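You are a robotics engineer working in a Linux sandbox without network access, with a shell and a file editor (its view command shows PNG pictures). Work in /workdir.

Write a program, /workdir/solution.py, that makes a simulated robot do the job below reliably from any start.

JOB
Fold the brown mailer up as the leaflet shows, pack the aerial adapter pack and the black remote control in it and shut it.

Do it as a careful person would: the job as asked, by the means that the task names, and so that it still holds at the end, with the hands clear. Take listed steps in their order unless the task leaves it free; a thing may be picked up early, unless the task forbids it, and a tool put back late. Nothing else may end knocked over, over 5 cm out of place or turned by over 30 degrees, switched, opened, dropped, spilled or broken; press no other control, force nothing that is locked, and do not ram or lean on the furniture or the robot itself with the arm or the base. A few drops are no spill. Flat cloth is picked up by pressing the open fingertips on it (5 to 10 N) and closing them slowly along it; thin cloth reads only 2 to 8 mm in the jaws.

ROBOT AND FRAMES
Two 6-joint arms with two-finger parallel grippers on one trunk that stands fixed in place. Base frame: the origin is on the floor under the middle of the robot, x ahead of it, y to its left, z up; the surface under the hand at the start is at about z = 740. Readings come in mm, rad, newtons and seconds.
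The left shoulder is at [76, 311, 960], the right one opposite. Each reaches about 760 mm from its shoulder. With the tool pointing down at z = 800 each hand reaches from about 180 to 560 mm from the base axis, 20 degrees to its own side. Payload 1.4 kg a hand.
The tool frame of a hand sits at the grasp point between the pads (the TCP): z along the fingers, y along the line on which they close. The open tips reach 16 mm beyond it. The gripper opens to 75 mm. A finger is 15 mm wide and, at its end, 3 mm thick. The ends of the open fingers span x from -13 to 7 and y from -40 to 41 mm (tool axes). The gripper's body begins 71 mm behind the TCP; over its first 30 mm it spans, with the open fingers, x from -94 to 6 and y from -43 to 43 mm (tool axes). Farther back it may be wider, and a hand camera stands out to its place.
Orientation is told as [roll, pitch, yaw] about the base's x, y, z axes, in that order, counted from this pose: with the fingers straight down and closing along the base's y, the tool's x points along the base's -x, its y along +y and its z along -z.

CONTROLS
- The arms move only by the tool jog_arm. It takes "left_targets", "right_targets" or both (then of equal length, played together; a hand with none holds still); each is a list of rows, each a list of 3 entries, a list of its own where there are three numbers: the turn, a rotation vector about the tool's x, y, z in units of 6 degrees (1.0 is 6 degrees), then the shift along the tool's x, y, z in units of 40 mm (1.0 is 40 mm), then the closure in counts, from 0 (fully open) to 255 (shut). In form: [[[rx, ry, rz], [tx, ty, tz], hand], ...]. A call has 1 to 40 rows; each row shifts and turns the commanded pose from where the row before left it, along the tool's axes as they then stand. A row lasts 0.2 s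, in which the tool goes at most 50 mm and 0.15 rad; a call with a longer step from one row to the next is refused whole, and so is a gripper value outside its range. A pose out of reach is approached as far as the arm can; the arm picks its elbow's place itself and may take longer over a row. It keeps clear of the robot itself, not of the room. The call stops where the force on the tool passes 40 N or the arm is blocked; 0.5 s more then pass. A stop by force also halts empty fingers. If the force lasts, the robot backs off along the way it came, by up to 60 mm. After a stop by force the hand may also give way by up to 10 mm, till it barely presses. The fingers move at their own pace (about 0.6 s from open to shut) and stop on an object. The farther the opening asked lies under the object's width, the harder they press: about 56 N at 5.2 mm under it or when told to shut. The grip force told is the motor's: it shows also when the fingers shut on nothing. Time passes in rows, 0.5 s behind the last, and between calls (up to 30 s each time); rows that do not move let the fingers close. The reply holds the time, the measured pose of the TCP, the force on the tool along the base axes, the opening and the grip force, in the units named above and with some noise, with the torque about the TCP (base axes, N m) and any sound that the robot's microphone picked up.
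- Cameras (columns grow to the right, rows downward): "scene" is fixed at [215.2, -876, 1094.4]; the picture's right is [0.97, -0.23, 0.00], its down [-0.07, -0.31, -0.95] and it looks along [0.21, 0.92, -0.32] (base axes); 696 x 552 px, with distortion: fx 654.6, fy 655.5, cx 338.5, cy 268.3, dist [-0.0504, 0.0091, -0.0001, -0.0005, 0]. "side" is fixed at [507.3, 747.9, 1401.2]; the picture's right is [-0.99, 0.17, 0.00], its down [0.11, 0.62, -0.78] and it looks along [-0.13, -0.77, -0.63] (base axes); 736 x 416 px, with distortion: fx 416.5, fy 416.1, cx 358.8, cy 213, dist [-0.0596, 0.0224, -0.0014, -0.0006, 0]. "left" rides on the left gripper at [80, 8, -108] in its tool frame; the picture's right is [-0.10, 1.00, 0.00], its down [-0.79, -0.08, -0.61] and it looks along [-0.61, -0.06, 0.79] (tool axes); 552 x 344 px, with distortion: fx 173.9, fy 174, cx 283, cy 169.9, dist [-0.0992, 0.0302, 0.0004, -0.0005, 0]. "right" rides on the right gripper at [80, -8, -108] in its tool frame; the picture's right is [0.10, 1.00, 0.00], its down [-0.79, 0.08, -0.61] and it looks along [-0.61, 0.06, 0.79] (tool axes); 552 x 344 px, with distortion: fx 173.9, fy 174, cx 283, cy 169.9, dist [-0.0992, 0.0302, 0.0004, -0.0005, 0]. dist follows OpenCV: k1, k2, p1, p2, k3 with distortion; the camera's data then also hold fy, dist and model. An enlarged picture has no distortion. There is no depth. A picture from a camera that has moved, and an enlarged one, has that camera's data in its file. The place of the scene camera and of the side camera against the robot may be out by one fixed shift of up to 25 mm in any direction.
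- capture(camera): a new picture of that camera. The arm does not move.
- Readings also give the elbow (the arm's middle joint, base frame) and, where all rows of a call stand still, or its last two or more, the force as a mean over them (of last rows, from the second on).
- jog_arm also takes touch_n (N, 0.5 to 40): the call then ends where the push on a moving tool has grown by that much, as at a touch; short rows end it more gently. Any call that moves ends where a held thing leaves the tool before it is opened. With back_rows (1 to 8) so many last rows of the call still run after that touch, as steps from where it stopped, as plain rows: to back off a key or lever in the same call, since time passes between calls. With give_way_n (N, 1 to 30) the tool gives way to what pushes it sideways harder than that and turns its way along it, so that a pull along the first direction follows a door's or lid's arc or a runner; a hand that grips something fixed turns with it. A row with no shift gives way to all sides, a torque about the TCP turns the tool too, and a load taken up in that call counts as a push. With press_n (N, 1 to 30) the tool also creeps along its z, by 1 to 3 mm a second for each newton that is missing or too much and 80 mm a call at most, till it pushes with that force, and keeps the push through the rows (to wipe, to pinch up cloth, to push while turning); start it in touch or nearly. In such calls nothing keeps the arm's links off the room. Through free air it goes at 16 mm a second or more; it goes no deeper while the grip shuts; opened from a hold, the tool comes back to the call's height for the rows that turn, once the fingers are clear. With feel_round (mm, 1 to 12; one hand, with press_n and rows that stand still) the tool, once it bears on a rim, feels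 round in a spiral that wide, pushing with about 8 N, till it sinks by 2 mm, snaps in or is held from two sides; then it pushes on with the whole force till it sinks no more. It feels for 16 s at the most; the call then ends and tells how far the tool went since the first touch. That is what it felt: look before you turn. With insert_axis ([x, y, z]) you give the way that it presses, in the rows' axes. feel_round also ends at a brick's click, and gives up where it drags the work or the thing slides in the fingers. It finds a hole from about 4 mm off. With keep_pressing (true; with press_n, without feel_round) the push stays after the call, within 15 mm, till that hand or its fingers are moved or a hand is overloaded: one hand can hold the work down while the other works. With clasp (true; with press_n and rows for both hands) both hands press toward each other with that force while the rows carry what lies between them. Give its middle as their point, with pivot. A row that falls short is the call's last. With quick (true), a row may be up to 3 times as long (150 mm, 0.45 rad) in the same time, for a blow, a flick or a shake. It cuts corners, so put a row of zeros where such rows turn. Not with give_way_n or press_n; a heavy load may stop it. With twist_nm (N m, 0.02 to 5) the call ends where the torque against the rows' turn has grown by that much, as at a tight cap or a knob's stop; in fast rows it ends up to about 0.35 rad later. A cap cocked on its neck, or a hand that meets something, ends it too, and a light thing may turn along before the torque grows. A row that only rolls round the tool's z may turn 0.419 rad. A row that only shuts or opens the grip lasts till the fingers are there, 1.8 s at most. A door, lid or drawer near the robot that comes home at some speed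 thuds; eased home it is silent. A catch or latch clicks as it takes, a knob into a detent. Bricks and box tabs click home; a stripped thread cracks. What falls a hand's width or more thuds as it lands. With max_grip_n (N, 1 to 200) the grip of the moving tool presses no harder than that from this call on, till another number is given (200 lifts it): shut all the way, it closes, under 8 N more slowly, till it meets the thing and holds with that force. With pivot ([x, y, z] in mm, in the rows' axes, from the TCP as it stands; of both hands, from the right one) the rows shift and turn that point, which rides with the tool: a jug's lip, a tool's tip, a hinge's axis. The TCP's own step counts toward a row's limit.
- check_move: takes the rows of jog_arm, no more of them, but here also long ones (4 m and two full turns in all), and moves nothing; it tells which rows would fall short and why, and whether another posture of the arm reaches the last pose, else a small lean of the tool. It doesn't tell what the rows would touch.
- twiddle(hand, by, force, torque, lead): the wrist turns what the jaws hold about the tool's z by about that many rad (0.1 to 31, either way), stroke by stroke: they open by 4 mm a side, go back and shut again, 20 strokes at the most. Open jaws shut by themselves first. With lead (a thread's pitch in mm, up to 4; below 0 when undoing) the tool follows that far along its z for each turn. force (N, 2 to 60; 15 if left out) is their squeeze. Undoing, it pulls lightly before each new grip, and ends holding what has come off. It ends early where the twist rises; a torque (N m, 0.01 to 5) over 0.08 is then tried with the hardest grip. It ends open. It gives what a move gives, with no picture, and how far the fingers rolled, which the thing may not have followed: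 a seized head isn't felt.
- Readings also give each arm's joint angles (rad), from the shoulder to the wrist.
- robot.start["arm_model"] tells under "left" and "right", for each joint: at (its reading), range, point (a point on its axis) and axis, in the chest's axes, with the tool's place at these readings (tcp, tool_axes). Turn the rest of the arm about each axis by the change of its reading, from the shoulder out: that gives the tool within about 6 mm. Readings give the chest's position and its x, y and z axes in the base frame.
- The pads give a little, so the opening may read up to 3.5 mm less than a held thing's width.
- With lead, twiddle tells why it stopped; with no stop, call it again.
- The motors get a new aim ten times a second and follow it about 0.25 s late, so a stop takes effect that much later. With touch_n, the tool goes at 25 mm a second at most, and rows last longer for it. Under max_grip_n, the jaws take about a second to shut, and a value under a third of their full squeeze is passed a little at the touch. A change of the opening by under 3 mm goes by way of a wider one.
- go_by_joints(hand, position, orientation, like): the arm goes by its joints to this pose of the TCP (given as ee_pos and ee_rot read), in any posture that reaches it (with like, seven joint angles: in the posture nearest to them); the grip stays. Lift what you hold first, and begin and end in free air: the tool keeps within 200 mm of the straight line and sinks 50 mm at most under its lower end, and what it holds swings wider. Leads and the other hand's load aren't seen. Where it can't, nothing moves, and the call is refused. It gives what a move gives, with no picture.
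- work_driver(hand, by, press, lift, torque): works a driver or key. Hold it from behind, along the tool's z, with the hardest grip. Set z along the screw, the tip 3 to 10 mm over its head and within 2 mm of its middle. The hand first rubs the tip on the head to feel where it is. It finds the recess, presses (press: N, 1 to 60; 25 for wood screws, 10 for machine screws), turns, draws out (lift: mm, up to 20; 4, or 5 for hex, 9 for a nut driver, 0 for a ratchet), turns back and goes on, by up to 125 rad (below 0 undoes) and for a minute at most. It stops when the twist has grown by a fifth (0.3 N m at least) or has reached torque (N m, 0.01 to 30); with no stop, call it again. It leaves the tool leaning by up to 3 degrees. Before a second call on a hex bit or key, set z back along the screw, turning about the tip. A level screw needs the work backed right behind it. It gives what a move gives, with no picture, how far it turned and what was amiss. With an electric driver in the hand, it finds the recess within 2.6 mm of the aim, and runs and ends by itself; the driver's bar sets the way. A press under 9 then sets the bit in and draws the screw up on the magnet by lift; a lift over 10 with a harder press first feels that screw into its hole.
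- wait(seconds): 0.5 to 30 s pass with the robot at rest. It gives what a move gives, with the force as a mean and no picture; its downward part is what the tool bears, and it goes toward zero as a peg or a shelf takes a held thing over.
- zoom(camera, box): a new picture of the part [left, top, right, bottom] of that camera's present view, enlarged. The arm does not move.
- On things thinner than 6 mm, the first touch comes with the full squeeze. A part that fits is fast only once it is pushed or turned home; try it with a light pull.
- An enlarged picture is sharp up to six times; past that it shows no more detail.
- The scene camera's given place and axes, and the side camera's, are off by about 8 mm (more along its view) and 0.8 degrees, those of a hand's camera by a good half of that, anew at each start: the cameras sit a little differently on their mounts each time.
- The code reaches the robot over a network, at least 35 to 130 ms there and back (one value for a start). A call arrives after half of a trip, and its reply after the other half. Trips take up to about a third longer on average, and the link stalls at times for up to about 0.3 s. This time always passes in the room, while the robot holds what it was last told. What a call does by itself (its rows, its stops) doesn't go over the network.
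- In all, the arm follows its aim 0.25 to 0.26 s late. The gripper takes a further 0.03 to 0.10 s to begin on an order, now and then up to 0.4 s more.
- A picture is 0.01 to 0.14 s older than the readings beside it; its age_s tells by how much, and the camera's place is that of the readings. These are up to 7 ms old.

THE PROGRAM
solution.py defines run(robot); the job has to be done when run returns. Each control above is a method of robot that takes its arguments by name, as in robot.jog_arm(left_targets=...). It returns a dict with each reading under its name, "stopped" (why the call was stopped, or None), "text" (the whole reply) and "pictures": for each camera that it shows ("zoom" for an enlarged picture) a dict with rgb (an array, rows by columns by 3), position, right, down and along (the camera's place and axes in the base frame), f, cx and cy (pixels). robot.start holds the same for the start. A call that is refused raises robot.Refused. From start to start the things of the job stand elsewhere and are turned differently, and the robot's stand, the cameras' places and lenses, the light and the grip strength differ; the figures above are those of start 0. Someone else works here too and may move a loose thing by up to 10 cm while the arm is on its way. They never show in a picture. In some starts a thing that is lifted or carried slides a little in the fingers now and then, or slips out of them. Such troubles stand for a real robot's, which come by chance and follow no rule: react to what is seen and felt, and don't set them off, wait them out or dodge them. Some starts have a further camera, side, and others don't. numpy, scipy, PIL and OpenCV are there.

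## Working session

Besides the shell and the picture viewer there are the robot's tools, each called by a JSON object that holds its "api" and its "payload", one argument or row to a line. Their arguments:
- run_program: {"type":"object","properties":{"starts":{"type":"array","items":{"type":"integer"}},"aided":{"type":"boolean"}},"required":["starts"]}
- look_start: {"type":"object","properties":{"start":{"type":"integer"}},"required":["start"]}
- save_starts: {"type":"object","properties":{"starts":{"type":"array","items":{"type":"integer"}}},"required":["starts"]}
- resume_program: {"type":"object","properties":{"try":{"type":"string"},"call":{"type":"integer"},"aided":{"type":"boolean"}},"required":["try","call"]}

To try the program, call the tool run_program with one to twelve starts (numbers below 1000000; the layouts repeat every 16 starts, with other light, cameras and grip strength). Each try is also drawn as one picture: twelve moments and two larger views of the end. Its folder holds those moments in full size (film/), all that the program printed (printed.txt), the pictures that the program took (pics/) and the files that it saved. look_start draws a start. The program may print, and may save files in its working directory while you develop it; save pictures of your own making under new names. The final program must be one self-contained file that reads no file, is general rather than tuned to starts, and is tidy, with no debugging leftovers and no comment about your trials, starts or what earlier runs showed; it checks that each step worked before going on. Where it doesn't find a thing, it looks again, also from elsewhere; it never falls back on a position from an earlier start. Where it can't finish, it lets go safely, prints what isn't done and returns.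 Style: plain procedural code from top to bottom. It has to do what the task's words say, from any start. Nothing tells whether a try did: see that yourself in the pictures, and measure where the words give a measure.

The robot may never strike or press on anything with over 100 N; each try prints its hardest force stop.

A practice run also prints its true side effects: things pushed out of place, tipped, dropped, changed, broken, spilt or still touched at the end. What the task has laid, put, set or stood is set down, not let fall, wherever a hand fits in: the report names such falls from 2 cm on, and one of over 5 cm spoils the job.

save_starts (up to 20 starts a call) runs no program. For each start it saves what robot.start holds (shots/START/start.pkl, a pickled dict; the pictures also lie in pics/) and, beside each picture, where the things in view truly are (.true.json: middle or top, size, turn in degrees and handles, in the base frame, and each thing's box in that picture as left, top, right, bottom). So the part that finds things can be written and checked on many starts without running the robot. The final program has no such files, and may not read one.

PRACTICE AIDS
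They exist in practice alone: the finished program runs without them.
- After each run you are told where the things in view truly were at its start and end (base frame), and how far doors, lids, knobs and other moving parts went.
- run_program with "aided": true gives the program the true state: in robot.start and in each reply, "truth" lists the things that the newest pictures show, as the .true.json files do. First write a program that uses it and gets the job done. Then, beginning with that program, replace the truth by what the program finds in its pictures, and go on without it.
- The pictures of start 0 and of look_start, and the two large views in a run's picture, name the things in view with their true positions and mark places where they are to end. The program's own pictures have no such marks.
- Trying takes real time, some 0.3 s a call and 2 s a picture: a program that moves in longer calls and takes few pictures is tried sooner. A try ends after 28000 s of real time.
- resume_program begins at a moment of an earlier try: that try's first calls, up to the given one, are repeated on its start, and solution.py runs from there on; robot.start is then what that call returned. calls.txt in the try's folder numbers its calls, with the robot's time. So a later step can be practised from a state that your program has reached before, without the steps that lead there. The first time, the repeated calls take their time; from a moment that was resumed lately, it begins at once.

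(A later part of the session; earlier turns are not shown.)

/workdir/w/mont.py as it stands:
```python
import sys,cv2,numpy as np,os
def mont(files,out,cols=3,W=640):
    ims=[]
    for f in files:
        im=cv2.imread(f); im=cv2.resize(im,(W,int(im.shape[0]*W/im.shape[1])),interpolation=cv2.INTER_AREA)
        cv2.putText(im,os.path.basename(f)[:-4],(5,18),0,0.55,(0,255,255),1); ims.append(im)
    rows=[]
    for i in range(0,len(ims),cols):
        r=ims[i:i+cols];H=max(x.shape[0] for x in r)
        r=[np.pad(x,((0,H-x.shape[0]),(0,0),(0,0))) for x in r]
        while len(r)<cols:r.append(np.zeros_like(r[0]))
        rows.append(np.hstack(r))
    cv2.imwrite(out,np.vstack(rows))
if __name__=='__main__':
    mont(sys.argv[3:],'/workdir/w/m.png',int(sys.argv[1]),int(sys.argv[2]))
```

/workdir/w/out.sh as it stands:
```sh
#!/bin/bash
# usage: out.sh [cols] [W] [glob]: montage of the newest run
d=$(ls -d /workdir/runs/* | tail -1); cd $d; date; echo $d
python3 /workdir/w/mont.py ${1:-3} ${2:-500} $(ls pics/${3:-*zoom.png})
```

```bash
cd /workdir && cat src/c_vision.py src/d_steps.py w/e6.py
```

```text
# ---------------------------------------------------------------- seeing


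def camera_pose(pic):
    R = np.array([pic["right"], pic["down"], pic["along"]], float).T
    return frame(Rotation.from_matrix(R).as_matrix(), pic["position"])


def project(pic, P):
    """Pixels of points given in the camera's own frame; nan for those that it cannot see."""
    z = np.where(P[..., 2] > 15, P[..., 2], np.nan)
    x, y = P[..., 0] / z, P[..., 1] / z
    if "dist" in pic:
        k1, k2, p1, p2, k3 = pic["dist"]
        r2 = x * x + y * y
        g = 1 + r2 * (k1 + r2 * (k2 + r2 * k3))
        x, y = x * g + 2 * p1 * x * y + p2 * (r2 + 2 * x * x), y * g + p1 * (r2 + 2 * y * y) + 2 * p2 * x * y
    return np.stack([pic["cx"] + pic["f"] * x, pic["cy"] + pic.get("fy", pic["f"]) * y], -1)


def rays(pic, px):
    """Directions, in the camera's frame, of pixels."""
    K = np.array([[pic["f"], 0, pic["cx"]], [0, pic.get("fy", pic["f"]), pic["cy"]], [0, 0, 1.0]])
    stop = (cv2.TERM_CRITERIA_COUNT, 30, 0)
    xy = cv2.undistortPointsIter(np.asarray(px, float).reshape(-1, 1, 2), K,
                                 np.array(pic.get("dist", np.zeros(5)), float), None, None, stop)[:, 0]
    return np.c_[xy, np.ones(len(xy))]


def sample(image, px):
    px = np.nan_to_num(px, nan=-1e4).clip(-1e4, 1e4).astype(np.float32)
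    flat = px.reshape(-1, 2)
    pad = np.zeros((-len(flat) % 1000, 2), np.float32)
    grid = np.vstack([flat, pad]).reshape(-1, 1000, 2)
    out = cv2.remap(image, grid, None, cv2.INTER_LINEAR, borderMode=cv2.BORDER_CONSTANT, borderValue=(np.nan,) * 4)
    return out.reshape((-1,) + image.shape[2:])[:len(flat)].reshape(px.shape[:-1] + image.shape[2:])


def outline_points(polygon, spacing):
    """Points along a polygon's sides, with the outward direction at each."""
    P = np.array(polygon, float)
    Q = np.roll(P, -1, 0)
    turn = np.sign(np.sum(P[:, 0] * Q[:, 1] - P[:, 1] * Q[:, 0]))
    points, normals = [], []
    for a, b in zip(P, Q):
        length = np.linalg.norm(b - a)
        n = int(round(length / spacing))
        for i in range(n):
            points.append(a + (b - a) * (i + 0.5) / n)
            normals.append(turn * vec(b[1] - a[1], a[0] - b[0]) / length)
    return np.array(points).reshape(-1, 2), np.array(normals).reshape(-1, 2)


def in_polygon(polygon, P):
    A = np.array(polygon, float)
    B = np.roll(A, -1, 0)
    x, y = P[..., 0, None], P[..., 1, None]
    dy = np.where(B[:, 1] == A[:, 1], 1e-9, B[:, 1] - A[:, 1])
    crossing = ((A[:, 1] > y) != (B[:, 1] > y)) & (x < A[:, 0] + (y - A[:, 1]) * (B[:, 0] - A[:, 0]) / dy)
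    return crossing.sum(-1) % 2 == 1


def on_blank(P):
    return np.any([in_polygon(p[3], P) for p in PANELS.values()], 0)


def blank_edges(spacing=4.0):
    points, normals = [], []
    for _, _, _, polygon in PANELS.values():
        p, n = outline_points(polygon, spacing)
        free = ~on_blank(p + 1.0 * n)
        points.append(p[free])
        normals.append(n[free])
    for slot in SLOTS:
        p, n = outline_points(slot, spacing)
        points.append(p)
        normals.append(-n)
    p, n = np.vstack(points), np.vstack(normals)
    return np.c_[p, np.full(len(p), CARD)], np.c_[n, np.zeros(len(n))]


BLANK_EDGE, BLANK_NORMAL = blank_edges()


def hand_hulls(opening):
    """The gripper as convex pieces, in its tool frame."""
    hulls = [[(x, y, z) for x in (-94, 6) for y in (-43, 43) for z in (-92, -69)],
             [(-44 + 33 * np.cos(a), 33 * np.sin(a), z) for a in np.arange(0, 6.2, 0.5) for z in (-92, -200)]]
    for s in (1, -1):
        hulls.append([(x, s * (opening / 2 + y), z) for z, fin, thick in ((16, -6, 3), (-54, -86, 24), (-71, -90, 24))
                      for x in (fin, 7) for y in (-0.5, thick)])
    return [np.array(h, float) for h in hulls]


def hidden_by_hands(pic):
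    mask = np.zeros(pic["rgb"].shape[:2], np.uint8)
    view = inv(pic["pose"])
    for hand, (T, opening) in pic["hands"].items():
        hulls = hand_hulls(opening)
        if hand != pic["hand"]:
            hulls.append(np.array([(x, y, z) for x in (-14, 106) for y in (-24, 24) for z in (-138, -102)], float))
        for hull in hulls:
            edges = np.linspace(hull[:, None], hull[None], 5).reshape(-1, 3)
            P = apply(view @ T, edges)
            P = P[(P[:, 2] > 16) & (np.hypot(P[:, 0], P[:, 1]) < 2.6 * P[:, 2])]
            if len(P) > 2:
                cv2.fillConvexPoly(mask, cv2.convexHull(np.round(project(pic, P)).astype(np.int32)), 1)
    size = 7 if S["sightings"] else 25
    return cv2.dilate(mask, np.ones((size, size), np.uint8)) > 0


def camera_at(pic, e):
    return true_pose(pic["hand"], pic["q"], e) @ twist(e[6:12]) @ pic["mount"]


def prepare(pic, hand=None):
    pic = dict(pic, hand=hand, hands={h: (where(h), S["last"][h + "_width"]) for h in HANDS})
    if hand:
        pic["q"] = read_joints(S["last"], hand)
        pic["mount"] = inv(forward(S["chain"][hand], pic["q"])[0]) @ camera_pose(pic)
    pic["pose"] = camera_at(pic, S["error"][hand]) if hand else camera_pose(pic)
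    rgb = cv2.GaussianBlur(pic["rgb"].astype(np.float32), (0, 0), 0.6)
    hidden = hidden_by_hands(pic)
    warmth = np.log((rgb[..., 0] + 4) / (rgb[..., 2] + 4))
    grey = (np.abs(warmth - 0.03) < 0.17) & (rgb[..., 1] > 70) & ~hidden
    level = np.median(warmth[grey]) if grey.sum() > 2000 else 0.03
    pic["warmth"] = np.where(hidden, np.nan, warmth - level).astype(np.float32)
    pic["brown"] = np.where(hidden, np.nan, rgb[..., 0] - np.exp(level) * rgb[..., 2]).astype(np.float32)
    pic["light"] = np.where(hidden, np.nan, rgb.mean(-1)).astype(np.float32)
    return pic


def look(hand):
    return prepare(S["robot"].capture(camera=hand)["pictures"][hand], hand)


MAP_STEP = 4.0
MAP = np.stack(np.meshgrid(np.arange(40, 860, MAP_STEP), np.arange(-700, 700, MAP_STEP), indexing="ij"), -1)


def from_above(pic, image, height):
    """A picture's image laid out on MAP at this height over the table; nan where it is not seen."""
    P = apply(inv(pic["pose"]), np.dstack([MAP, np.full(MAP.shape[:2], TABLE + height)]))
    P[np.hypot(P[..., 0], P[..., 1]) > 2.4 * P[..., 2]] = np.nan
    return sample(image, project(pic, P))


def flat_at(x, y, yaw):
    return frame(rot_z(yaw), (x, y, TABLE))


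def spot_blank(pics):
    """The place of the flat blank, to a centimetre or two, and how well it matches there (0 to 1)."""
    votes = []
    for pic in pics:
        card = np.clip((pic["warmth"] - 0.21) / 0.1, -1, 1) * (pic["light"] > 45)
        votes.append(from_above(pic, card.astype(np.float32), CARD))
    votes = np.array(votes)
    vote = np.nansum(votes, 0) / np.maximum(1, np.isfinite(votes).sum(0))
    half = 80
    grid = np.stack(np.meshgrid(*2 * [np.arange(-half, half + 1) * MAP_STEP], indexing="ij"), -1)
    shape = on_blank(grid).astype(np.float32)
    shape = 2 * shape - cv2.dilate(shape, np.ones((13, 13), np.uint8))
    padded = np.pad(vote.astype(np.float32), half)
    best = (-1.0, None)
    for yaw in range(-180, 180, 3):
        turned = cv2.warpAffine(shape, cv2.getRotationMatrix2D((half, half), yaw, 1), shape.shape)
        score = cv2.matchTemplate(padded, turned, cv2.TM_CCORR) / np.abs(shape).sum()
        i = np.unravel_index(score.argmax(), score.shape)
        if score[i] > best[0]:
            best = (score[i], flat_at(*MAP[i], yaw))
    return best[1], best[0]


def find_edges(pic, px, across, reach):
    """How far along `across` the nearest step from card to not card lies from each pixel; nan if none."""
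    s = np.arange(-reach - 1, reach + 1.01, 0.25)
    profile = sample(pic["brown"], px[:, None] + s[None, :, None] * across[:, None])
    step = np.nan_to_num(profile[:, :-8] - profile[:, 8:])
    s = s[4:-4]
    k = (step * np.exp(-0.5 * (s / reach) ** 2)).argmax(1)
    found = (step[np.arange(len(k)), k] > 9) & (k > 0) & (k < len(s) - 1)
    return np.where(found, s[k], np.nan)


def edge_pixels(pic, view, points, normals, along):
    """The pixels of edge points, and the picture's direction across the edge, away from the card."""
    P = apply(view, points)
    P[np.hypot(P[:, 0], P[:, 1]) > 2.4 * P[:, 2]] = np.nan
    px = project(pic, P)
    t = project(pic, apply(view, points + 0.5 * along)) - px
    outward = project(pic, apply(view, points + 0.5 * normals)) - px
    across = np.c_[t[:, 1], -t[:, 0]] / (np.linalg.norm(t, axis=1)[:, None] + 1e-9)
    return px, across * np.sign((across * outward).sum(1))[:, None]


def fit_camera(pic, B, reaches=(24, 24, 16, 16, 12, 8, 5, 3, 3, 2)):
    """The camera's pose in the frame of the flat blank, its covariance, and the share of edges that fit."""
    C = inv(B) @ pic["pose"]
    scale = vec(1, 1, 1, 0.004, 0.004, 0.004)
    along = np.cross((0, 0, 1.0), BLANK_NORMAL)
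    for reach in reaches:
        px, across = edge_pixels(pic, inv(C), BLANK_EDGE, BLANK_NORMAL, along)
        seen = np.isfinite(sample(pic["brown"], px))
        miss = find_edges(pic, px, across, reach)
        ok = np.isfinite(miss)
        if ok.sum() < 40:
            return C, None, 0.0
        J = np.array([((project(pic, apply(inv(C @ twist(d)), BLANK_EDGE[ok])) - px[ok]) * across[ok]).sum(1)
                      for d in np.diag(0.1 * scale)]).T / 0.1
        J, miss, x = np.nan_to_num(J), miss[ok], np.zeros(6)
        for _ in range(6):
            weight = 1 / (1 + ((miss - J @ x) / max(0.5, reach / 5)) ** 2)
            H = J.T @ (J * weight[:, None]) + 0.02 * np.eye(6)
            x = np.linalg.solve(H, J.T @ (weight * miss))
        C = C @ twist(x * scale)
    return C, 4 * np.linalg.inv(H) * np.outer(scale, scale), (np.abs(miss) < 1).sum() / seen.sum()


def sight_blank(pics):
    """Adds these pictures of the flat blank, which lies at the newest of S["places"], to what is known of the arms."""
    count = 0
    for pic in pics:
        pic["pose"] = camera_at(pic, S["error"][pic["hand"]])
        C, cov, share = fit_camera(pic, flat_at(*S["places"][-1]))
        pic["dbg"] = (C, share)
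        if share > 0.5:
            cov = cov + np.diag(np.r_[3 * [0.6], 3 * [0.004]] ** 2)
            keep = {k: pic[k] for k in ("hand", "q", "mount")}
            S["sightings"].append((keep, len(S["places"]) - 1, C, np.linalg.inv(np.linalg.cholesky(cov))))
            count += 1
    if count:
        adjust()
    return count


ERROR_MEAN = np.r_[np.radians([0, -0.5, 0.8]), np.zeros(12)]
ERROR_SD = np.r_[np.radians([0.6, 0.3, 0.5, 3.0, 2.0, 3.0]), 6, 6, 6, np.radians([0.4, 0.4, 0.3]), 4, 4, 4]


def slope(f, x, step):
    y = f(x)
    return y, np.array([f(x + d) - y for d in np.diag(step)]).T / step


def adjust():
    """Fits the errors of both arms and the blank's places to all sightings."""
    x = np.r_[S["error"]["left"], S["error"]["right"], np.ravel(S["places"])]
    step = np.r_[ERROR_SD, 1, 1, 1] * 1e-3
    for _ in range(3):
        H, g = 1e-4 * np.eye(len(x)), np.zeros(len(x))
        terms = []
        for i, hand in enumerate(HANDS):
            def prior(e):
                off = true_pose(hand, S["usual"][hand], e) - forward(S["chain"][hand], S["usual"][hand])[0]
                return (np.r_[e[:12], off[:3, 3]] - ERROR_MEAN) / ERROR_SD
            own = np.arange(15) + 15 * i
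            terms.append((own, *slope(prior, x[own], step[:15]), 1.0))
        for pic, place, C, whiten in S["sightings"]:
            def miss(e):
                D = inv(flat_at(*e[15:]) @ C) @ camera_at(pic, e)
                return whiten @ np.r_[D[:3, 3], cv2.Rodrigues(D[:3, :3])[0][:, 0]]
            own = np.r_[np.arange(15) + 15 * HANDS.index(pic["hand"]), np.arange(3) + 30 + 3 * place]
            r, J = slope(miss, x[own], step)
            terms.append((own, r, J, (1 + r @ r / 20) ** -0.5))
        for own, r, J, weight in terms:
            H[np.ix_(own, own)] += weight * J.T @ J
            g[own] += weight * J.T @ r
        x = x - np.linalg.solve(H, g)
    S["error"] = {hand: x[15 * i:15 * i + 15] for i, hand in enumerate(HANDS)}
    S["places"] = list(x[30:].reshape(-1, 3))
    S["box"] = flat_at(*S["places"][-1])
    S["dbg"] = np.array([t[1] for t in terms[2:]])


PLAIN = {"f": 100.0, "cx": 220.0, "cy": 140.0}
PLAIN_RAYS = np.dstack([*np.meshgrid((np.arange(440) - 220) / 100, (np.arange(280) - 140) / 100), np.ones((280, 440))])
PANEL_EDGES = {name: outline_points(panel[3], 4.0) for name, panel in PANELS.items()}


def silhouette(view, frames):
    """The mailer as the camera PLAIN would see it."""
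    mask = np.zeros(PLAIN_RAYS.shape[:2], np.uint8)
    for name, T in frames.items():
        polygon = np.array(PANELS[name][3])
        P = apply(view @ T, np.c_[polygon, np.full(len(polygon), CARD / 2)])
        if P[:, 2].min() < 20:
            P = np.linspace(P, np.roll(P, -1, 0), 30, axis=1).reshape(-1, 3)
            P = P[P[:, 2] >= 20]
        if len(P) > 2:
            cv2.fillPoly(mask, [np.round(8 * project(PLAIN, P)).astype(np.int32)], 1, shift=3)
    return mask


def card_votes(pic):
    """For each pixel of PLAIN: above 0 where the picture shows card, below where it does not."""
    if "votes" not in pic:
        card = np.clip((pic["warmth"] - 0.21) / 0.1, -1, 1) * np.clip(pic["light"] / 30 - 0.3, 0, 1)
        votes = np.nan_to_num(sample(card.astype(np.float32), project(pic, 100 * PLAIN_RAYS)))
        pic["votes"] = (votes / np.linalg.norm(PLAIN_RAYS, axis=-1) ** 3).astype(np.float32)
    return pic["votes"]


def overlap(pics, B, angles):
    frames = panel_frames(angles)
    return sum(float((card_votes(pic) * silhouette(inv(pic["pose"]) @ B, frames)).sum()) for pic in pics)


def search_mailer(pics, B, angles, ranges):
    """Moves the mailer and turns the creases in `ranges` till it covers the card in the pictures best."""
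    angles = dict(angles)
    best = overlap(pics, B, angles)
    for size in (16, 8, 4):
        for name, (low, high) in ranges.items():
            tried = np.arange(low, high + 1, 8.0) if size == 16 else np.clip(angles.get(name, 0) + vec(-size, size) / 2, low, high)
            for angle in tried:
                score = overlap(pics, B, {**angles, name: angle})
                if score > best + 2:
                    best, angles[name] = score, angle
        for _ in range(8):
            shifts = [B @ frame(rot_z(s * d[2] * size / 3), s * size * vec(*d[:2], 0)) for d in np.eye(3) for s in (1, -1)]
            scores = [overlap(pics, C, angles) for C in shifts]
            if max(scores) < best + 2:
                break
            best, B = max(scores), shifts[int(np.argmax(scores))]
    return B, angles


def outline_seen(pic, view, frames):
    """For each panel, the points of its edge that border on something else than card in this picture."""
    mask = silhouette(view, frames).astype(np.float32)
    out = {}
    for name, (points, normals) in PANEL_EDGES.items():
        V = view @ frames[name]
        face = CARD * (inv(V)[2, 3] > CARD / 2)
        points, normals = np.c_[points, np.full(len(points), face)], np.c_[normals, np.zeros(len(points))]
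        along = np.cross((0, 0, 1.0), normals)
        plain, across = edge_pixels(PLAIN, V, points, normals, along)
        free = sample(mask, plain + 2.5 * across) < 0.2
        px, across = edge_pixels(pic, V, points, normals, along)
        free &= np.isfinite(sample(pic["brown"], px))
        if free.any():
            out[name] = (points[free], px[free], across[free])
    return out


def fit_mailer(pics, B, angles, free, reaches=(10, 8, 5, 3, 3, 2)):
    """Fits the mailer's place and the creases named in `free` to its outline. Also tells the share that fits."""
    sd = np.r_[20, 20, 8, np.full(len(free), 10.0), np.tile(np.r_[3 * [0.6], 3 * [0.004]], len(pics))]
    n = 3 + len(free)

    def state(x):
        x = x * sd
        now = {**angles, **{name: angles.get(name, 0.0) + d for name, d in zip(free, x[3:n])}}
        return B @ frame(rot_z(x[2]), (*x[:2], 0)), now, [pic["pose"] @ twist(d) for pic, d in zip(pics, x[n:].reshape(-1, 6))]

    x, share = np.zeros(len(sd)), 0.0
    for reach in reaches:
        placed, now, cameras = state(x)
        frames = panel_frames(now)
        edges = [(i, name, *edge) for i, pic in enumerate(pics)
                 for name, edge in outline_seen(pic, inv(cameras[i]) @ placed, frames).items()]
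        if not edges:
            break
        miss = np.concatenate([find_edges(pics[i], px, across, reach) for i, _, _, px, across in edges])

        def shifts(y):
            placed, now, cameras = state(y)
            frames, views = panel_frames(now), [inv(C) @ placed for C in cameras]
            return np.concatenate([((project(pics[i], apply(views[i] @ frames[name], points)) - px) * across).sum(1)
                                   for i, name, points, px, across in edges])
        ok = np.isfinite(miss)
        share = np.mean(np.abs(np.nan_to_num(miss, nan=9)) < 1.3)
        J, miss, d = np.nan_to_num(slope(shifts, x, np.full(len(x), 1e-3))[1][ok]), miss[ok], np.zeros(len(x))
        for _ in range(6):
            weight = 0.3 / (1 + ((miss - J @ d) / max(0.6, reach / 5)) ** 2)
            H = J.T @ (J * weight[:, None]) + np.eye(len(x))
            d = np.linalg.solve(H, J.T @ (weight * miss) - x)
        x = x + d
    return (*state(x)[:2], share)

# ---------------------------------------------------------------- finding and placing the blank

SURVEY = [(300, 330, 970, 0), (400, 170, 970, 0), (410, 135, 940, 90)]
GAUGING = [(330, 150, 820, 90), (380, 130, 810, 0, 60), (400, 110, 800, 0, 25, 0), (380, 110, 800, 90, 45)]


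def must(why):
    if why:
        raise Trouble(f"a move was cut short: {why}")


def both_look(*pose):
    must(move({hand: [own_side(hand, *pose)] for hand in HANDS}, opening={hand: 75 for hand in HANDS}, rest=1))
    return [look(hand) for hand in HANDS]


def find_blank(pics):
    B, match = spot_blank(pics)
    S["places"].append(vec(*B[:2, 3], yaw_of(B)))
    if match < 0.35 or not sight_blank(pics):
        raise Trouble("the flat mailer was not found")


def survey():
    pics = [pic for pose in SURVEY for pic in both_look(*pose)]
    find_blank(pics)
    for pose in GAUGING:
        sight_blank(both_look(*pose))
    for pic in pics:
        pic["pose"] = camera_at(pic, S["error"][pic["hand"]])
    return pics


def table_light(pic):
    """The picture's brightness from above, as a multiple of the table's."""
    light, warmth = from_above(pic, pic["light"], 0), from_above(pic, pic["warmth"], 0)
    bare = (np.abs(warmth) < 0.08) & (np.abs(MAP[..., 0] - 430) < 150) & (np.abs(MAP[..., 1]) < 450)
    return light / np.median(light[bare]) if bare.sum() > 200 else light * np.nan


def leaflet_foot(pics):
    """How far ahead the leaflet's stand begins."""
    white = np.max([np.nan_to_num(table_light(pic)) > 1.18 for pic in pics], 0)
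    white &= (MAP[..., 0] > 540) & (np.abs(MAP[..., 1]) < 200)
    white = cv2.morphologyEx(white.astype(np.uint8), cv2.MORPH_OPEN, np.ones((2, 5), np.uint8))
    parts = cv2.connectedComponentsWithStats(white)[2][1:]
    feet = [MAP[top, 0, 0] for _, top, width, height, _ in parts if max(width, height) * MAP_STEP > 120]
    return min(feet, default=600.0)


def drag_path(A, B, far):
    """Places for the blank from A to B on which it stays short of x = far."""
    far = max(far, apply(A, BLANK_EDGE)[:, 0].max())
    path = []
    for t in np.linspace(0, 1, 25):
        T = blend(A @ frame(p=(0, 45, 0)), B @ frame(p=(0, 45, 0)), t) @ frame(p=(0, -45, 0))
        T[0, 3] -= max(0, apply(T, BLANK_EDGE)[:, 0].max() - far)
        path.append(T)
    return path


def drag_grips(path, far):
    """Two points of the blank, as far apart as can be, that the hands can follow along the path."""
    grid = np.stack(np.meshgrid(np.arange(-210, 211, 15.0), np.arange(-105, 271, 15.0)), -1).reshape(-1, 2)
    ring = 16 * np.array([(np.cos(a), np.sin(a)) for a in np.arange(8) * np.pi / 4])
    grid = grid[on_blank(grid[:, None] + ring).all(1)]
    grid = np.c_[grid, np.zeros(len(grid))]
    tracks = np.array([apply(T, grid) for T in path])
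    good = {}
    for hand in HANDS:
        reach = np.hypot(tracks[..., 0] - 76, tracks[..., 1] - 311 * SIDE[hand])
        good[hand] = np.flatnonzero(((tracks[..., 0] > 285) & (reach > 230) & (reach < 450) & (tracks[..., 0] < far - 70)).all(0))
    if not len(good["left"]) or not len(good["right"]):
        return None
    y = tracks[..., 1]
    apart = (y[:, good["left"], None] - y[:, None, good["right"]]).min(0)
    i, j = np.unravel_index(apart.argmax(), apart.shape)
    return {"left": grid[good["left"][i]], "right": grid[good["right"][j]]} if apart[i, j] > 125 else None


def drag_blank(goal, far):
    """Slides the flat blank to its working place under the fingertips of both hands."""
    for _ in range(6):
        d, a = gap(S["box"], goal)
        if d < 18 and a < 0.12:
            return
        path, grips = drag_path(S["box"], goal, far), None
        while len(path) > 2 and not (grips := drag_grips(path, far)):
            path = path[:-2]
        if not grips:
            break

        def tips(T, height, hand):
            x, y, z = apply(T, grips[hand])
            return own_side(hand, x, SIDE[hand] * y, z + height, 0, 20) @ frame(p=(0, 0, -16))
        must(move({hand: [tips(path[0], 50, hand)] for hand in HANDS}, opening={hand: 0 for hand in HANDS}))
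        must(move({hand: [tips(path[0], 12, hand), tips(path[0], -12, hand)] + [tips(T, -12, hand) for T in path[::2]]
                   + [tips(path[-1], 40, hand)] for hand in HANDS}, mm=15))
        pics = both_look(350, 140, 900, 0)
        B = search_mailer(pics, path[-1], {}, {})[0]
        S["places"].append(vec(*B[:2, 3], yaw_of(B)))
        if not sight_blank(pics):
            find_blank(pics + both_look(*SURVEY[0]))
        note("dragged", path[-1])
    raise Trouble("the flat mailer could not be slid into place")
def main(robot):
    robot=Counted(robot);begin(robot)
    pics=survey();foot=leaflet_foot(pics);say('foot',foot);note('start')
    s=1 if S['box'][1,1]>0 else -1
    drag_blank(flat_at(min(400,foot-250),-83*s,90*s-90),foot-20)
    S['flip']=s;mark('placed')
    fold_back_wall(*HANDS[::s]);mark('back')
```

```bash
cd /workdir && cat runs/041_start15/log.txt | cut -c1-260; tail -8 runs/041_start15/calls.txt | cut -c1-200; ls runs/041_start15/pics | tail; cat w/col.py; cat w/mock.py w/t6.py; w/out.sh 2 700
```

```text
push t=95 L[-82 183  3]F[-6 11 4]w63 R[-54 87 -3]F[1 -3 26]w0 off0,0,-0,z1,t0 
up t=98 L[-83 169 43]F[-7 12 4]w63 R[-54 87 -3]F[-1 -2 24]w0 off1,0,-0,z1,t0 lid=33 wing-=8
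held t=106 L[2 306 14]F[-1 -1 0]w0 R[-13 -31  0]F[1 -2 23]w0 off0,0,-0,z0,t0 lid=8
u t=108 L[1 271  9]F[2 1 0]w0 R[-13 -31  0]F[0 -1 23]w0 off0,0,-0,z0,t0 lid=8
u t=109 L[3 253 38]F[-1 -1 1]w0 R[-13 -31  0]F[-1 0 23]w0 off0,0,-0,z0,t0 lid=16
u t=110 L[2 214 74]F[-2 1 -1]w0 R[-13 -31  0]F[0 0 24]w0 off0,0,-0,z0,t0 back=10 lid=23
u t=111 L[0 176 53]F[2 4 -4]w0 R[-13 -31  0]F[0 0 22]w0 off0,0,-0,z0,t0 back=10 lid=24
u t=112 L[6 158 42]F[2 1 -1]w0 R[-13 -31  0]F[2 -2 23]w0 off0,0,-0,z0,t0 back=10 lid=24
u t=113 L[4 145 56]F[1 1 -4]w0 R[-13 -31  0]F[-1 -1 24]w0 off0,0,-0,z0,t0 back=21 lid=23
u t=114 L[4 123 77]F[2 3 -3]w0 R[-13 -31  0]F[1 -2 24]w0 off0,0,-0,z0,t0 back=39 lid=23
u t=115 L[8 107 65]F[1 5 0]w0 R[-13 -31  0]F[0 -1 25]w0 off0,0,-0,z0,t0 back=45 lid=21
60 t=117 L[7 83 57]F[-2 4 2]w0 R[-13 -31  0]F[0 -1 25]w0 off0,0,-0,z0,t0 back=62 lid=12
80 t=118 L[6 69 51]F[2 4 -1]w0 R[-13 -31  0]F[1 -1 23]w0 off0,0,-0,z0,t0 back=72 lid=12
100 t=119 L[5 51 53]F[0 3 1]w0 R[-13 -31  0]F[1 0 24]w0 off0,0,-0,z0,t0 back=94 lid=12
120 t=120 L[5 32 48]F[1 1 2]w0 R[-13 -31  0]F[0 -1 23]w0 off0,0,-0,z0,t0 back=117 lid=12
135 t=121 L[4 23 42]F[-2 2 2]w0 R[-13 -32  0]F[0 -1 24]w0 off0,0,-0,z0,t0 back=130 lid=12
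150 t=122 L[5 19 38]F[1 3 4]w0 R[-13 -31  0]F[0 -1 23]w0 off0,0,-0,z0,t0 back=136 backE+=-3 backE-=-3 lid=12
162 t=123 L[5 17 36]F[2 3 7]w0 R[-13 -31  0]F[0 -1 24]w0 off0,0,-0,z0,t0 back=140 backE+=-9 backE-=-9 lid=11
174 t=124 L[5 17 34]F[-2 3 10]w0 R[-13 -31  0]F[0 -1 23]w0 off0,0,-0,z0,t0 back=142 backE+=-13 backE-=-13 lid=8
back t=128 L[-2 148 73]F[3 0 -2]w0 R[-13 -31  0]F[-1 -2 24]w0 off0,0,-0,z0,t0 back=77 lid=11
done t=131 L[-2 148 73]F[1 0 -1]w0 R[1 -98 103]F[2 0 0]w0 off0,0,-0,z0,t0 back=77 lid=11
MARK back call 48
72 120.6 s jog_arm
73 121.7 s jog_arm
74 122.8 s jog_arm
75 123.6 s jog_arm
76 123.6 s zoom
77 128.0 s jog_arm
78 128.1 s zoom
79 131.3 s jog_arm
062_zoom.json
062_zoom.png
063_side.json
063_side.png
092_zoom.json
092_zoom.png
095_zoom.json
095_zoom.png
# offline clearance / reach helper
import pickle,sys,glob
for f in sorted(glob.glob('/workdir/src/[a-y]_*.py')): exec(open(f).read())
exec(open('/workdir/w/dev.py').read())
class R0: start=pickle.load(open('/workdir/shots/15/start.pkl','rb'))
begin(R0)
def boxpts(x,y,z,d=6):
    g=np.array(np.meshgrid(*[np.linspace(a,b,max(2,int(abs(b-a)/d)+1)) for a,b in (x,y,z)])).reshape(3,-1).T
    return g
def hand_parts(w):
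    P={}
    for s,n in ((1,'f+'),(-1,'f-')):
        pts=[]
        for z in np.r_[16:-57:-3,-57:-72:-5]:
            t=np.interp(-z,[-16,12,54,71],[3,7.5,26,26]);xf=np.interp(-z,[-16,57],[-5.5,-90])
            for x in np.linspace(xf,6.5,max(3,int((6.5-xf)/4))):
                for y in (0,t/2,t): pts.append((x,s*(w/2+y),z))
        P[n]=np.array(pts)
    P['body']=boxpts((-94,6),(-43,43),(-92,-71))
    a=np.radians(np.arange(0,360,15))
    P['cyl']=np.array([(-44+31*np.cos(t),31*np.sin(t),z) for t in a for z in range(-195,-91,8)])
    P['cam']=np.vstack([boxpts((68,106),(-22,22),(-138,-102)),boxpts((-14,70),(-6,6),(-128,-114))])
    return P
def seg_dist(poly,P):
    A=np.array(poly,float);B=np.roll(A,-1,0);d=B-A
    t=np.clip(((P[:,None]-A)*d).sum(-1)/(d*d).sum(-1),0,1)
    return np.linalg.norm(P[:,None]-A-t[...,None]*d,axis=-1).min(1)
def clear(T,w,angles,lim=8,skip=()):
    """T in the box frame"""
    F=panel_frames(angles);out={}
    for pn,pts in hand_parts(w).items():
        W=apply(T,pts)
        if W[:,2].min()<lim and 'table' not in skip: out[pn+'/table']=round(W[:,2].min(),1)
        for n,(_,_,_,poly) in PANELS.items():
            if n in skip: continue
            L=apply(inv(F[n]),W);h=np.abs(L[:,2]-1.5)-1.5;m=h<lim
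            if not m.any(): continue
            L=L[m];h=h[m];ins=in_polygon(poly,L[:,:2]);e=seg_dist(poly,L[:,:2])
            d=np.where(ins,h,np.hypot(np.maximum(h,0),e))
            pen=ins&(h<1.5)
            v=-e[pen].max() if pen.any() and (L[ins,2].min()<0 and L[ins,2].max()>3) else d.min()
            if v<lim: out[pn+'/'+n]=round(float(v),1)
    return out
def hh(Tl,wl,Tr,wr):
    from scipy.spatial import cKDTree
    a=apply(Tl,np.vstack(list(hand_parts(wl).values())));b=apply(Tr,np.vstack(list(hand_parts(wr).values())))
    return round(cKDTree(a).query(b)[0].min())
def tp(p,yaw=0,lean=0,toward=0,pt=(0,0,16)):
    T=tool([0,0,0],yaw,lean,toward); T[:3,3]=np.array(p,float)-T[:3,:3]@np.array(pt,float)
    return T
def reach(hand,T,x0s=(310,360,420),y0=0):
    o=[]
    for x0 in x0s:
        W=frame(rot_z(-90),[x0,y0,740])@T;ch=S['chain'][hand];best=None
        for q6 in (0,1.5,-1.5):
            q=S['q'][hand].copy();q[5]=q6;q[0]=np.arctan2(W[1,3]-ch['point'][0][1],W[0,3]-76);q[4]=np.pi/2
            q,m=inverse(ch,W,q)
            mar=np.degrees(np.minimum(q-ch['range'][:,0],ch['range'][:,1]-q))
            if best is None or (round(m,1),-mar.min())<best[0]: best=((round(m,1),-mar.min()),mar.argmin()+1)
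        pts=apply(W,np.vstack(list(hand_parts(0).values())))
        o.append(f"{x0}:"+(f"miss{best[0][0]:.0f}" if best[0][0]>.5 else f"{-best[0][1]:.0f}")+f"(j{best[1]}) x{pts[:,0].min():.0f}..{pts[:,0].max():.0f}")
    return ' '.join(o)
def draw(items,angles,views=((0,0),(90,0),(0,90),(35,30)),sc=1.1,size=460):
    F=panel_frames(angles);ims=[]
    for az,el in views:
        a,e=np.radians([az,el]);r=vec(np.cos(a),np.sin(a),0);f=vec(-np.sin(a)*np.cos(e),np.cos(a)*np.cos(e),-np.sin(e));up=np.cross(r,f)
        pj=lambda P:np.c_[size/2+sc*P@r,size*(.8-.3*np.sin(e))-sc*P@up].astype(np.int32)
        im=np.full((size,size,3),255,'u1')
        for T,w in items:
            for n,p in hand_parts(w).items():
                ov=im.copy();cv2.fillConvexPoly(ov,cv2.convexHull(pj(apply(T,p if n!='cam' else p[p[:,0]>67]))),(120,120,120) if n[0]!='f' else (200,80,0));im=cv2.addWeighted(im,.55,ov,.45,0)
        for n,(_,_,_,poly) in PANELS.items():
            cv2.polylines(im,[pj(apply(F[n],np.c_[poly,np.full(len(poly),1.5)]))],True,(0,60,200),1,cv2.LINE_AA)
        ims.append(im)
    return np.hstack(ims)
def solve(hand,W):
    ch=S['chain'][hand];best=None
    for q6 in (0,1.5,-1.5):
        q=S['q'][hand].copy();q[5]=q6;q[0]=np.arctan2(W[1,3]-ch['point'][0][1],W[0,3]-76);q[4]=np.pi/2
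        q,m=inverse(ch,W,q)
        mar=np.degrees(np.minimum(q-ch['range'][:,0],ch['range'][:,1]-q))
        k=(round(m,1),-mar.min())
        if best is None or k<best[0]: best=(k,q,mar.argmin()+1)
    return best
def armclear(hand,B,T,angles):
    """joint margin, min x of hand, clearance of arm links (centre line distance) to panels"""
    k,q,j=solve(hand,B@T)
    _,P,_=forward(S['chain'][hand],q)
    pts=np.vstack([np.linspace(P[i],P[i+1],12) for i in (2,3,4)])
    W=apply(inv(B),pts);F=panel_frames(angles);best=(1e9,'')
    for n,(_,_,_,poly) in PANELS.items():
        L=apply(inv(F[n]),W);ins=in_polygon(poly,L[:,:2]);d=np.where(ins,abs(L[:,2]),np.hypot(L[:,2],seg_dist(poly,L[:,:2])))
        best=min(best,(round(d.min()),n))
    hp=apply(B@T,np.vstack(list(hand_parts(0).values())))
    return (f"miss{k[0]:.0f}" if k[0]>.5 else f"{-k[1]:.0f}")+f"(j{j}) x{hp[:,0].min():.0f} w{P[3:5,0].min():.0f} arm{best}"
def boxat(x,y,vdir): return frame(rot_z(vdir-90),[x,y,740])
# offline dry run: kinematics only.  usage: exec after col.py
from scipy.spatial import cKDTree
class Mock:
    class Refused(Exception): pass
    def __init__(s,start):
        s.start=start;s.r=dict(start);s.t=0;s.rows=0
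        s.ch={h:arm_chain(start,h) for h in HANDS};s.T={h:read_pose(start,h) for h in HANDS};s.q={h:read_joints(start,h) for h in HANDS};s.w={h:75. for h in HANDS}
        s.pts={};s.worst={};s.trace=[];s.hold={}
    def P(s,h):
        w=round(s.w[h]/10)*10
        if w not in s.pts: s.pts[w]=np.vstack(list(hand_parts(w).values()))[::5]
        return apply(s.T[h],s.pts[w])
    def low(s,k,v):
        s.worst[k]=min(s.worst.get(k,1e9),round(float(v)))
    def jog_arm(s,left_targets=None,right_targets=None,**o):
        R={h:r for h,r in (('left',left_targets),('right',right_targets)) if r}
        n={len(r) for r in R.values()};assert len(n)==1 and max(n)<=40
        for i in range(max(n)):
            for h,r in R.items():
                rv,t,g=r[i];rv=np.radians(6)*np.array(rv);t=40*np.array(t)
                assert np.linalg.norm(t)<=50.01 and np.linalg.norm(rv)<=0.1501,(h,t,rv)
                s.T[h]=s.T[h]@frame(rot(rv),t);s.w[h]=max(s.hold.get(h,0),75*(1-g/255))
                s.q[h],m=inverse(s.ch[h],s.T[h],s.q[h]);s.low('miss',-m)
                s.low('joint_'+h[0],np.degrees(np.minimum(s.q[h]-s.ch[h]['range'][:,0],s.ch[h]['range'][:,1]-s.q[h])).min())
                P=s.P(h);s.low('minx',min(P[:,0].min(),forward(s.ch[h],s.q[h])[1][3:5,0].min()));s.low('-maxx',-P[:,0].max())
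                c=apply(s.T[h],(88,0,-120));s.low('cam',max(c[0]-180,c[2]-860));s.low('j5x',forward(s.ch[h],s.q[h])[1][4,0])
                B_=apply(s.T[h],[(x,y,z) for x in (-94,6) for y in (-43,43) for z in (-92,-71)]+[(x,y,z) for x in (68,106) for y in(-22,22) for z in(-138,-102)]);s.low('bodyz',B_[:,2].min()-740)
            if np.linalg.norm(s.T['left'][:3,3]-s.T['right'][:3,3])<400: s.low('gap',cKDTree(s.P('left')).query(s.P('right'))[0].min())
            s.t+=.2;s.trace.append({h:(s.T[h].copy(),s.w[h]) for h in HANDS})
        s.t+=.6
        return s.reply()
    def wait(s,seconds): s.t+=seconds;return s.reply()
    def reply(s):
        r=dict(s.r,stopped=None,time_s=s.t,text='')
        for h in HANDS:
            r[h+'_ee_pos']=s.T[h][:3,3].copy();r[h+'_ee_rot']=Rotation.from_matrix(s.T[h][:3,:3]@DOWN).as_euler('xyz')
            q=np.zeros(7);q[JOINTS]=s.q[h];r[h+'_joint angles']=q;r[h+'_width']=s.w[h]
        return r
    def capture(s,camera): return {'pictures':{camera:s.start['pictures'][camera]}}
def mock(n=15):
    m=Mock(pickle.load(open(f'/workdir/shots/{n}/start.pkl','rb')));begin(m);S['box']=t_box({'truth':things(n)})[0];S['places']=[vec(*S['box'][:2,3],yaw_of(S['box']))];return m
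def note(t,want=None):
    m=S['robot'];print('  ',t,f't={m.t:.0f}',' '.join(f'{k}={v}' for k,v in sorted(m.worst.items()) if v<dict(miss=0,joint_l=15,joint_r=15,cam=20,j5x=220,minx=160,bodyz=15,gap=50).get(k,-540)));m.worst={}
def say(*a): print(*a)
def snap(*a,**k): pass
def mark(n): pass
def look(h): return None
def things(n):
    import json
    return [t for f in glob.glob(f'/workdir/shots/{n}/pics/*.true.json') for t in json.load(open(f))['things']]
exec(open('/workdir/w/col.py').read());exec(open('/workdir/w/mock.py').read())
for x0 in (350,400):
  for s in (1,-1):
    m=mock();S['box']=flat_at(x0,-83*s,90*s-90);S['flip']=s;print(x0,s)
    both_look(350,140,900,0)
    try: fold_back_wall(*HANDS[::s])
    except Trouble as e: print('   TROUBLE',e)
    if s==1 and x0==400: break
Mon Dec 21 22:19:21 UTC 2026
/workdir/runs/041_start15
```

View /workdir/w/m.png

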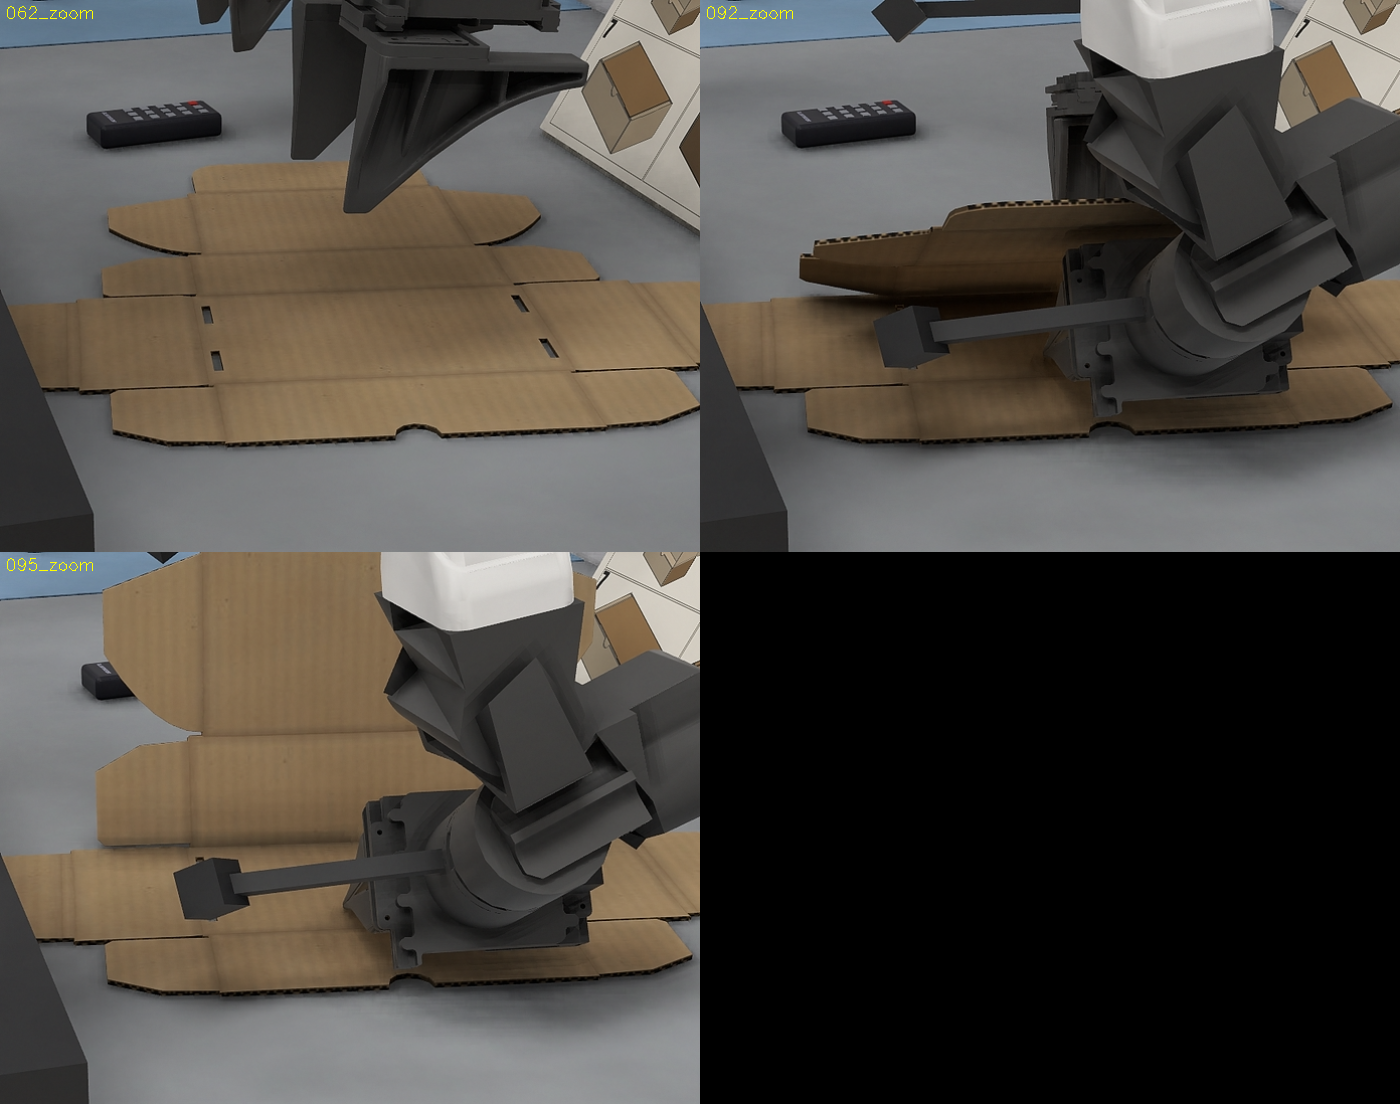

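```bash
cd /workdir && ls start0/pics; ls pics | head; ls w/*.png; ls shots/15 shots/15/pics; python3 -c "
import json
d=json.load(open('shots/15/pics/'+[f for f in __import__('os').listdir('shots/15/pics') if 'side.true' in f][0]))
for t in d['things']: print(t)
" | cut -c1-420
```

```text
000_left.json
000_left.png
000_right.json
000_right.png
000_scene.json
000_scene.png
000_side.json
000_side.png
w/all_scene.png
w/all_side.png
w/m.png
w/rect.png
shots/15:
pics
start.pkl

shots/15/pics:
000_left.json
000_left.png
000_left.true.json
000_right.json
000_right.png
000_right.true.json
000_scene.json
000_scene.png
000_scene.true.json
000_side.json
000_side.png
000_side.true.json
{'name': 'brown mailer', 'centre': [297.0, -20.0, 741.0], 'size': [186.0, 113.0, 3.0], 'yaw': -88.0, 'tilt': 0, 'foot_top_z': [740.0, 743.0], 'box': [340, 207, 426, 281]}
{'name': 'aerial adapter pack', 'centre': [283.0, -416.0, 750.0], 'size': [80.0, 45.0, 20.0], 'yaw': 65.0, 'tilt': 0, 'foot_top_z': [740.0, 760.0], 'box': [420, 130, 456, 155]}
{'name': 'brown mailer inside', 'top': [301.0, -20.0, 743.0], 'size': [142.0, 86.0], 'yaw': -88.0}
{'name': 'black remote control', 'centre': [354.0, 287.0, 749.0], 'size': [40.0, 92.0, 18.0], 'yaw': -84.0, 'tilt': 0, 'foot_top_z': [740.0, 758.0], 'box': [247, 339, 318, 379]}
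{'name': 'brown mailer right inner wall', 'centre': [306.0, -214.0, 741.0], 'handles': [[307.0, -237.0, 741.0]], 'moves': 'turns', 'axis': [-1.0, -0.04, 0.0], 'pivot': [304.0, -183.0, 741.0], 'now': 0.0, 'shut_open': [90.0, 0.0], 'box': [380, 174, 433, 198]}
{'name': 'brown mailer right wall top', 'centre': [304.0, -179.0, 741.0], 'moves': 'turns', 'axis': [-1.0, -0.04, 0.0], 'pivot': [304.0, -176.0, 741.0], 'now': 0.0, 'shut_open': [90.0, 0.0], 'box': [379, 189, 430, 199]}
{'name': 'brown mailer right outer wall', 'centre': [303.0, -145.0, 741.0], 'moves': 'turns', 'axis': [-1.0, -0.04, 0.0], 'pivot': [301.0, -113.0, 741.0], 'now': -0.0, 'shut_open': [90.0, 0.0], 'box': [370, 191, 432, 216]}
{'name': 'brown mailer left outer wall', 'centre': [292.0, 105.0, 741.0], 'moves': 'turns', 'axis': [1.0, 0.04, 0.0], 'pivot': [293.0, 73.0, 741.0], 'now': -0.0, 'shut_open': [90.0, 0.0], 'box': [326, 267, 404, 309]}
{'name': 'brown mailer left wall top', 'centre': [290.0, 140.0, 741.0], 'moves': 'turns', 'axis': [1.0, 0.04, 0.0], 'pivot': [290.0, 136.0, 741.0], 'now': 0.0, 'shut_open': [90.0, 0.0], 'box': [328, 293, 393, 311]}
{'name': 'brown mailer right back ear', 'centre': [389.0, -131.0, 741.0], 'handles': [[386.0, -150.0, 741.0]], 'moves': 'turns', 'axis': [-1.0, -0.04, 0.0], 'pivot': [390.0, -106.0, 741.0], 'now': 0.0, 'shut_open': [90.0, 0.0], 'box': [341, 191, 374, 208]}
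{'name': 'brown mailer left back ear', 'centre': [379.0, 99.0, 741.0], 'handles': [[374.0, 118.0, 741.0]], 'moves': 'turns', 'axis': [1.0, 0.04, 0.0], 'pivot': [382.0, 74.0, 741.0], 'now': 0.0, 'shut_open': [90.0, 0.0], 'box': [302, 259, 338, 287]}
{'name': 'brown mailer left inner wall', 'centre': [289.0, 174.0, 741.0], 'handles': [[288.0, 197.0, 741.0]], 'moves': 'turns', 'axis': [1.0, 0.04, 0.0], 'pivot': [290.0, 143.0, 741.0], 'now': 0.0, 'shut_open': [90.0, 0.0], 'box': [316, 295, 392, 339]}
{'name': 'brown mailer right front ear', 'centre': [216.0, -138.0, 741.0], 'handles': [[220.0, -158.0, 741.0]], 'moves': 'turns', 'axis': [-1.0, -0.04, 0.0], 'pivot': [212.0, -113.0, 741.0], 'now': -0.0, 'shut_open': [90.0, 0.0], 'box': [427, 204, 457, 223]}
{'name': 'brown mailer left front ear', 'centre': [206.0, 91.0, 741.0], 'handles': [[209.0, 111.0, 741.0]], 'moves': 'turns', 'axis': [1.0, 0.04, 0.0], 'pivot': [205.0, 66.0, 741.0], 'now': -0.0, 'shut_open': [90.0, 0.0], 'box': [400, 280, 440, 308]}
{'name': 'brown mailer back wall', 'centre': [385.0, -16.0, 741.0], 'moves': 'turns', 'axis': [0.04, -1.0, 0.0], 'pivot': [354.0, -17.0, 741.0], 'now': -0.0, 'shut_open': [90.0, 0.0], 'box': [306, 203, 369, 267]}
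{'name': 'brown mailer left lid wing', 'centre': [467.0, 93.0, 741.0], 'handles': [[478.0, 116.0, 741.0]], 'moves': 'turns', 'axis': [1.0, 0.04, 0.0], 'pivot': [466.0, 70.0, 741.0], 'now': 0.0, 'shut_open': [90.0, 0.0], 'box': [251, 245, 306, 271]}
```

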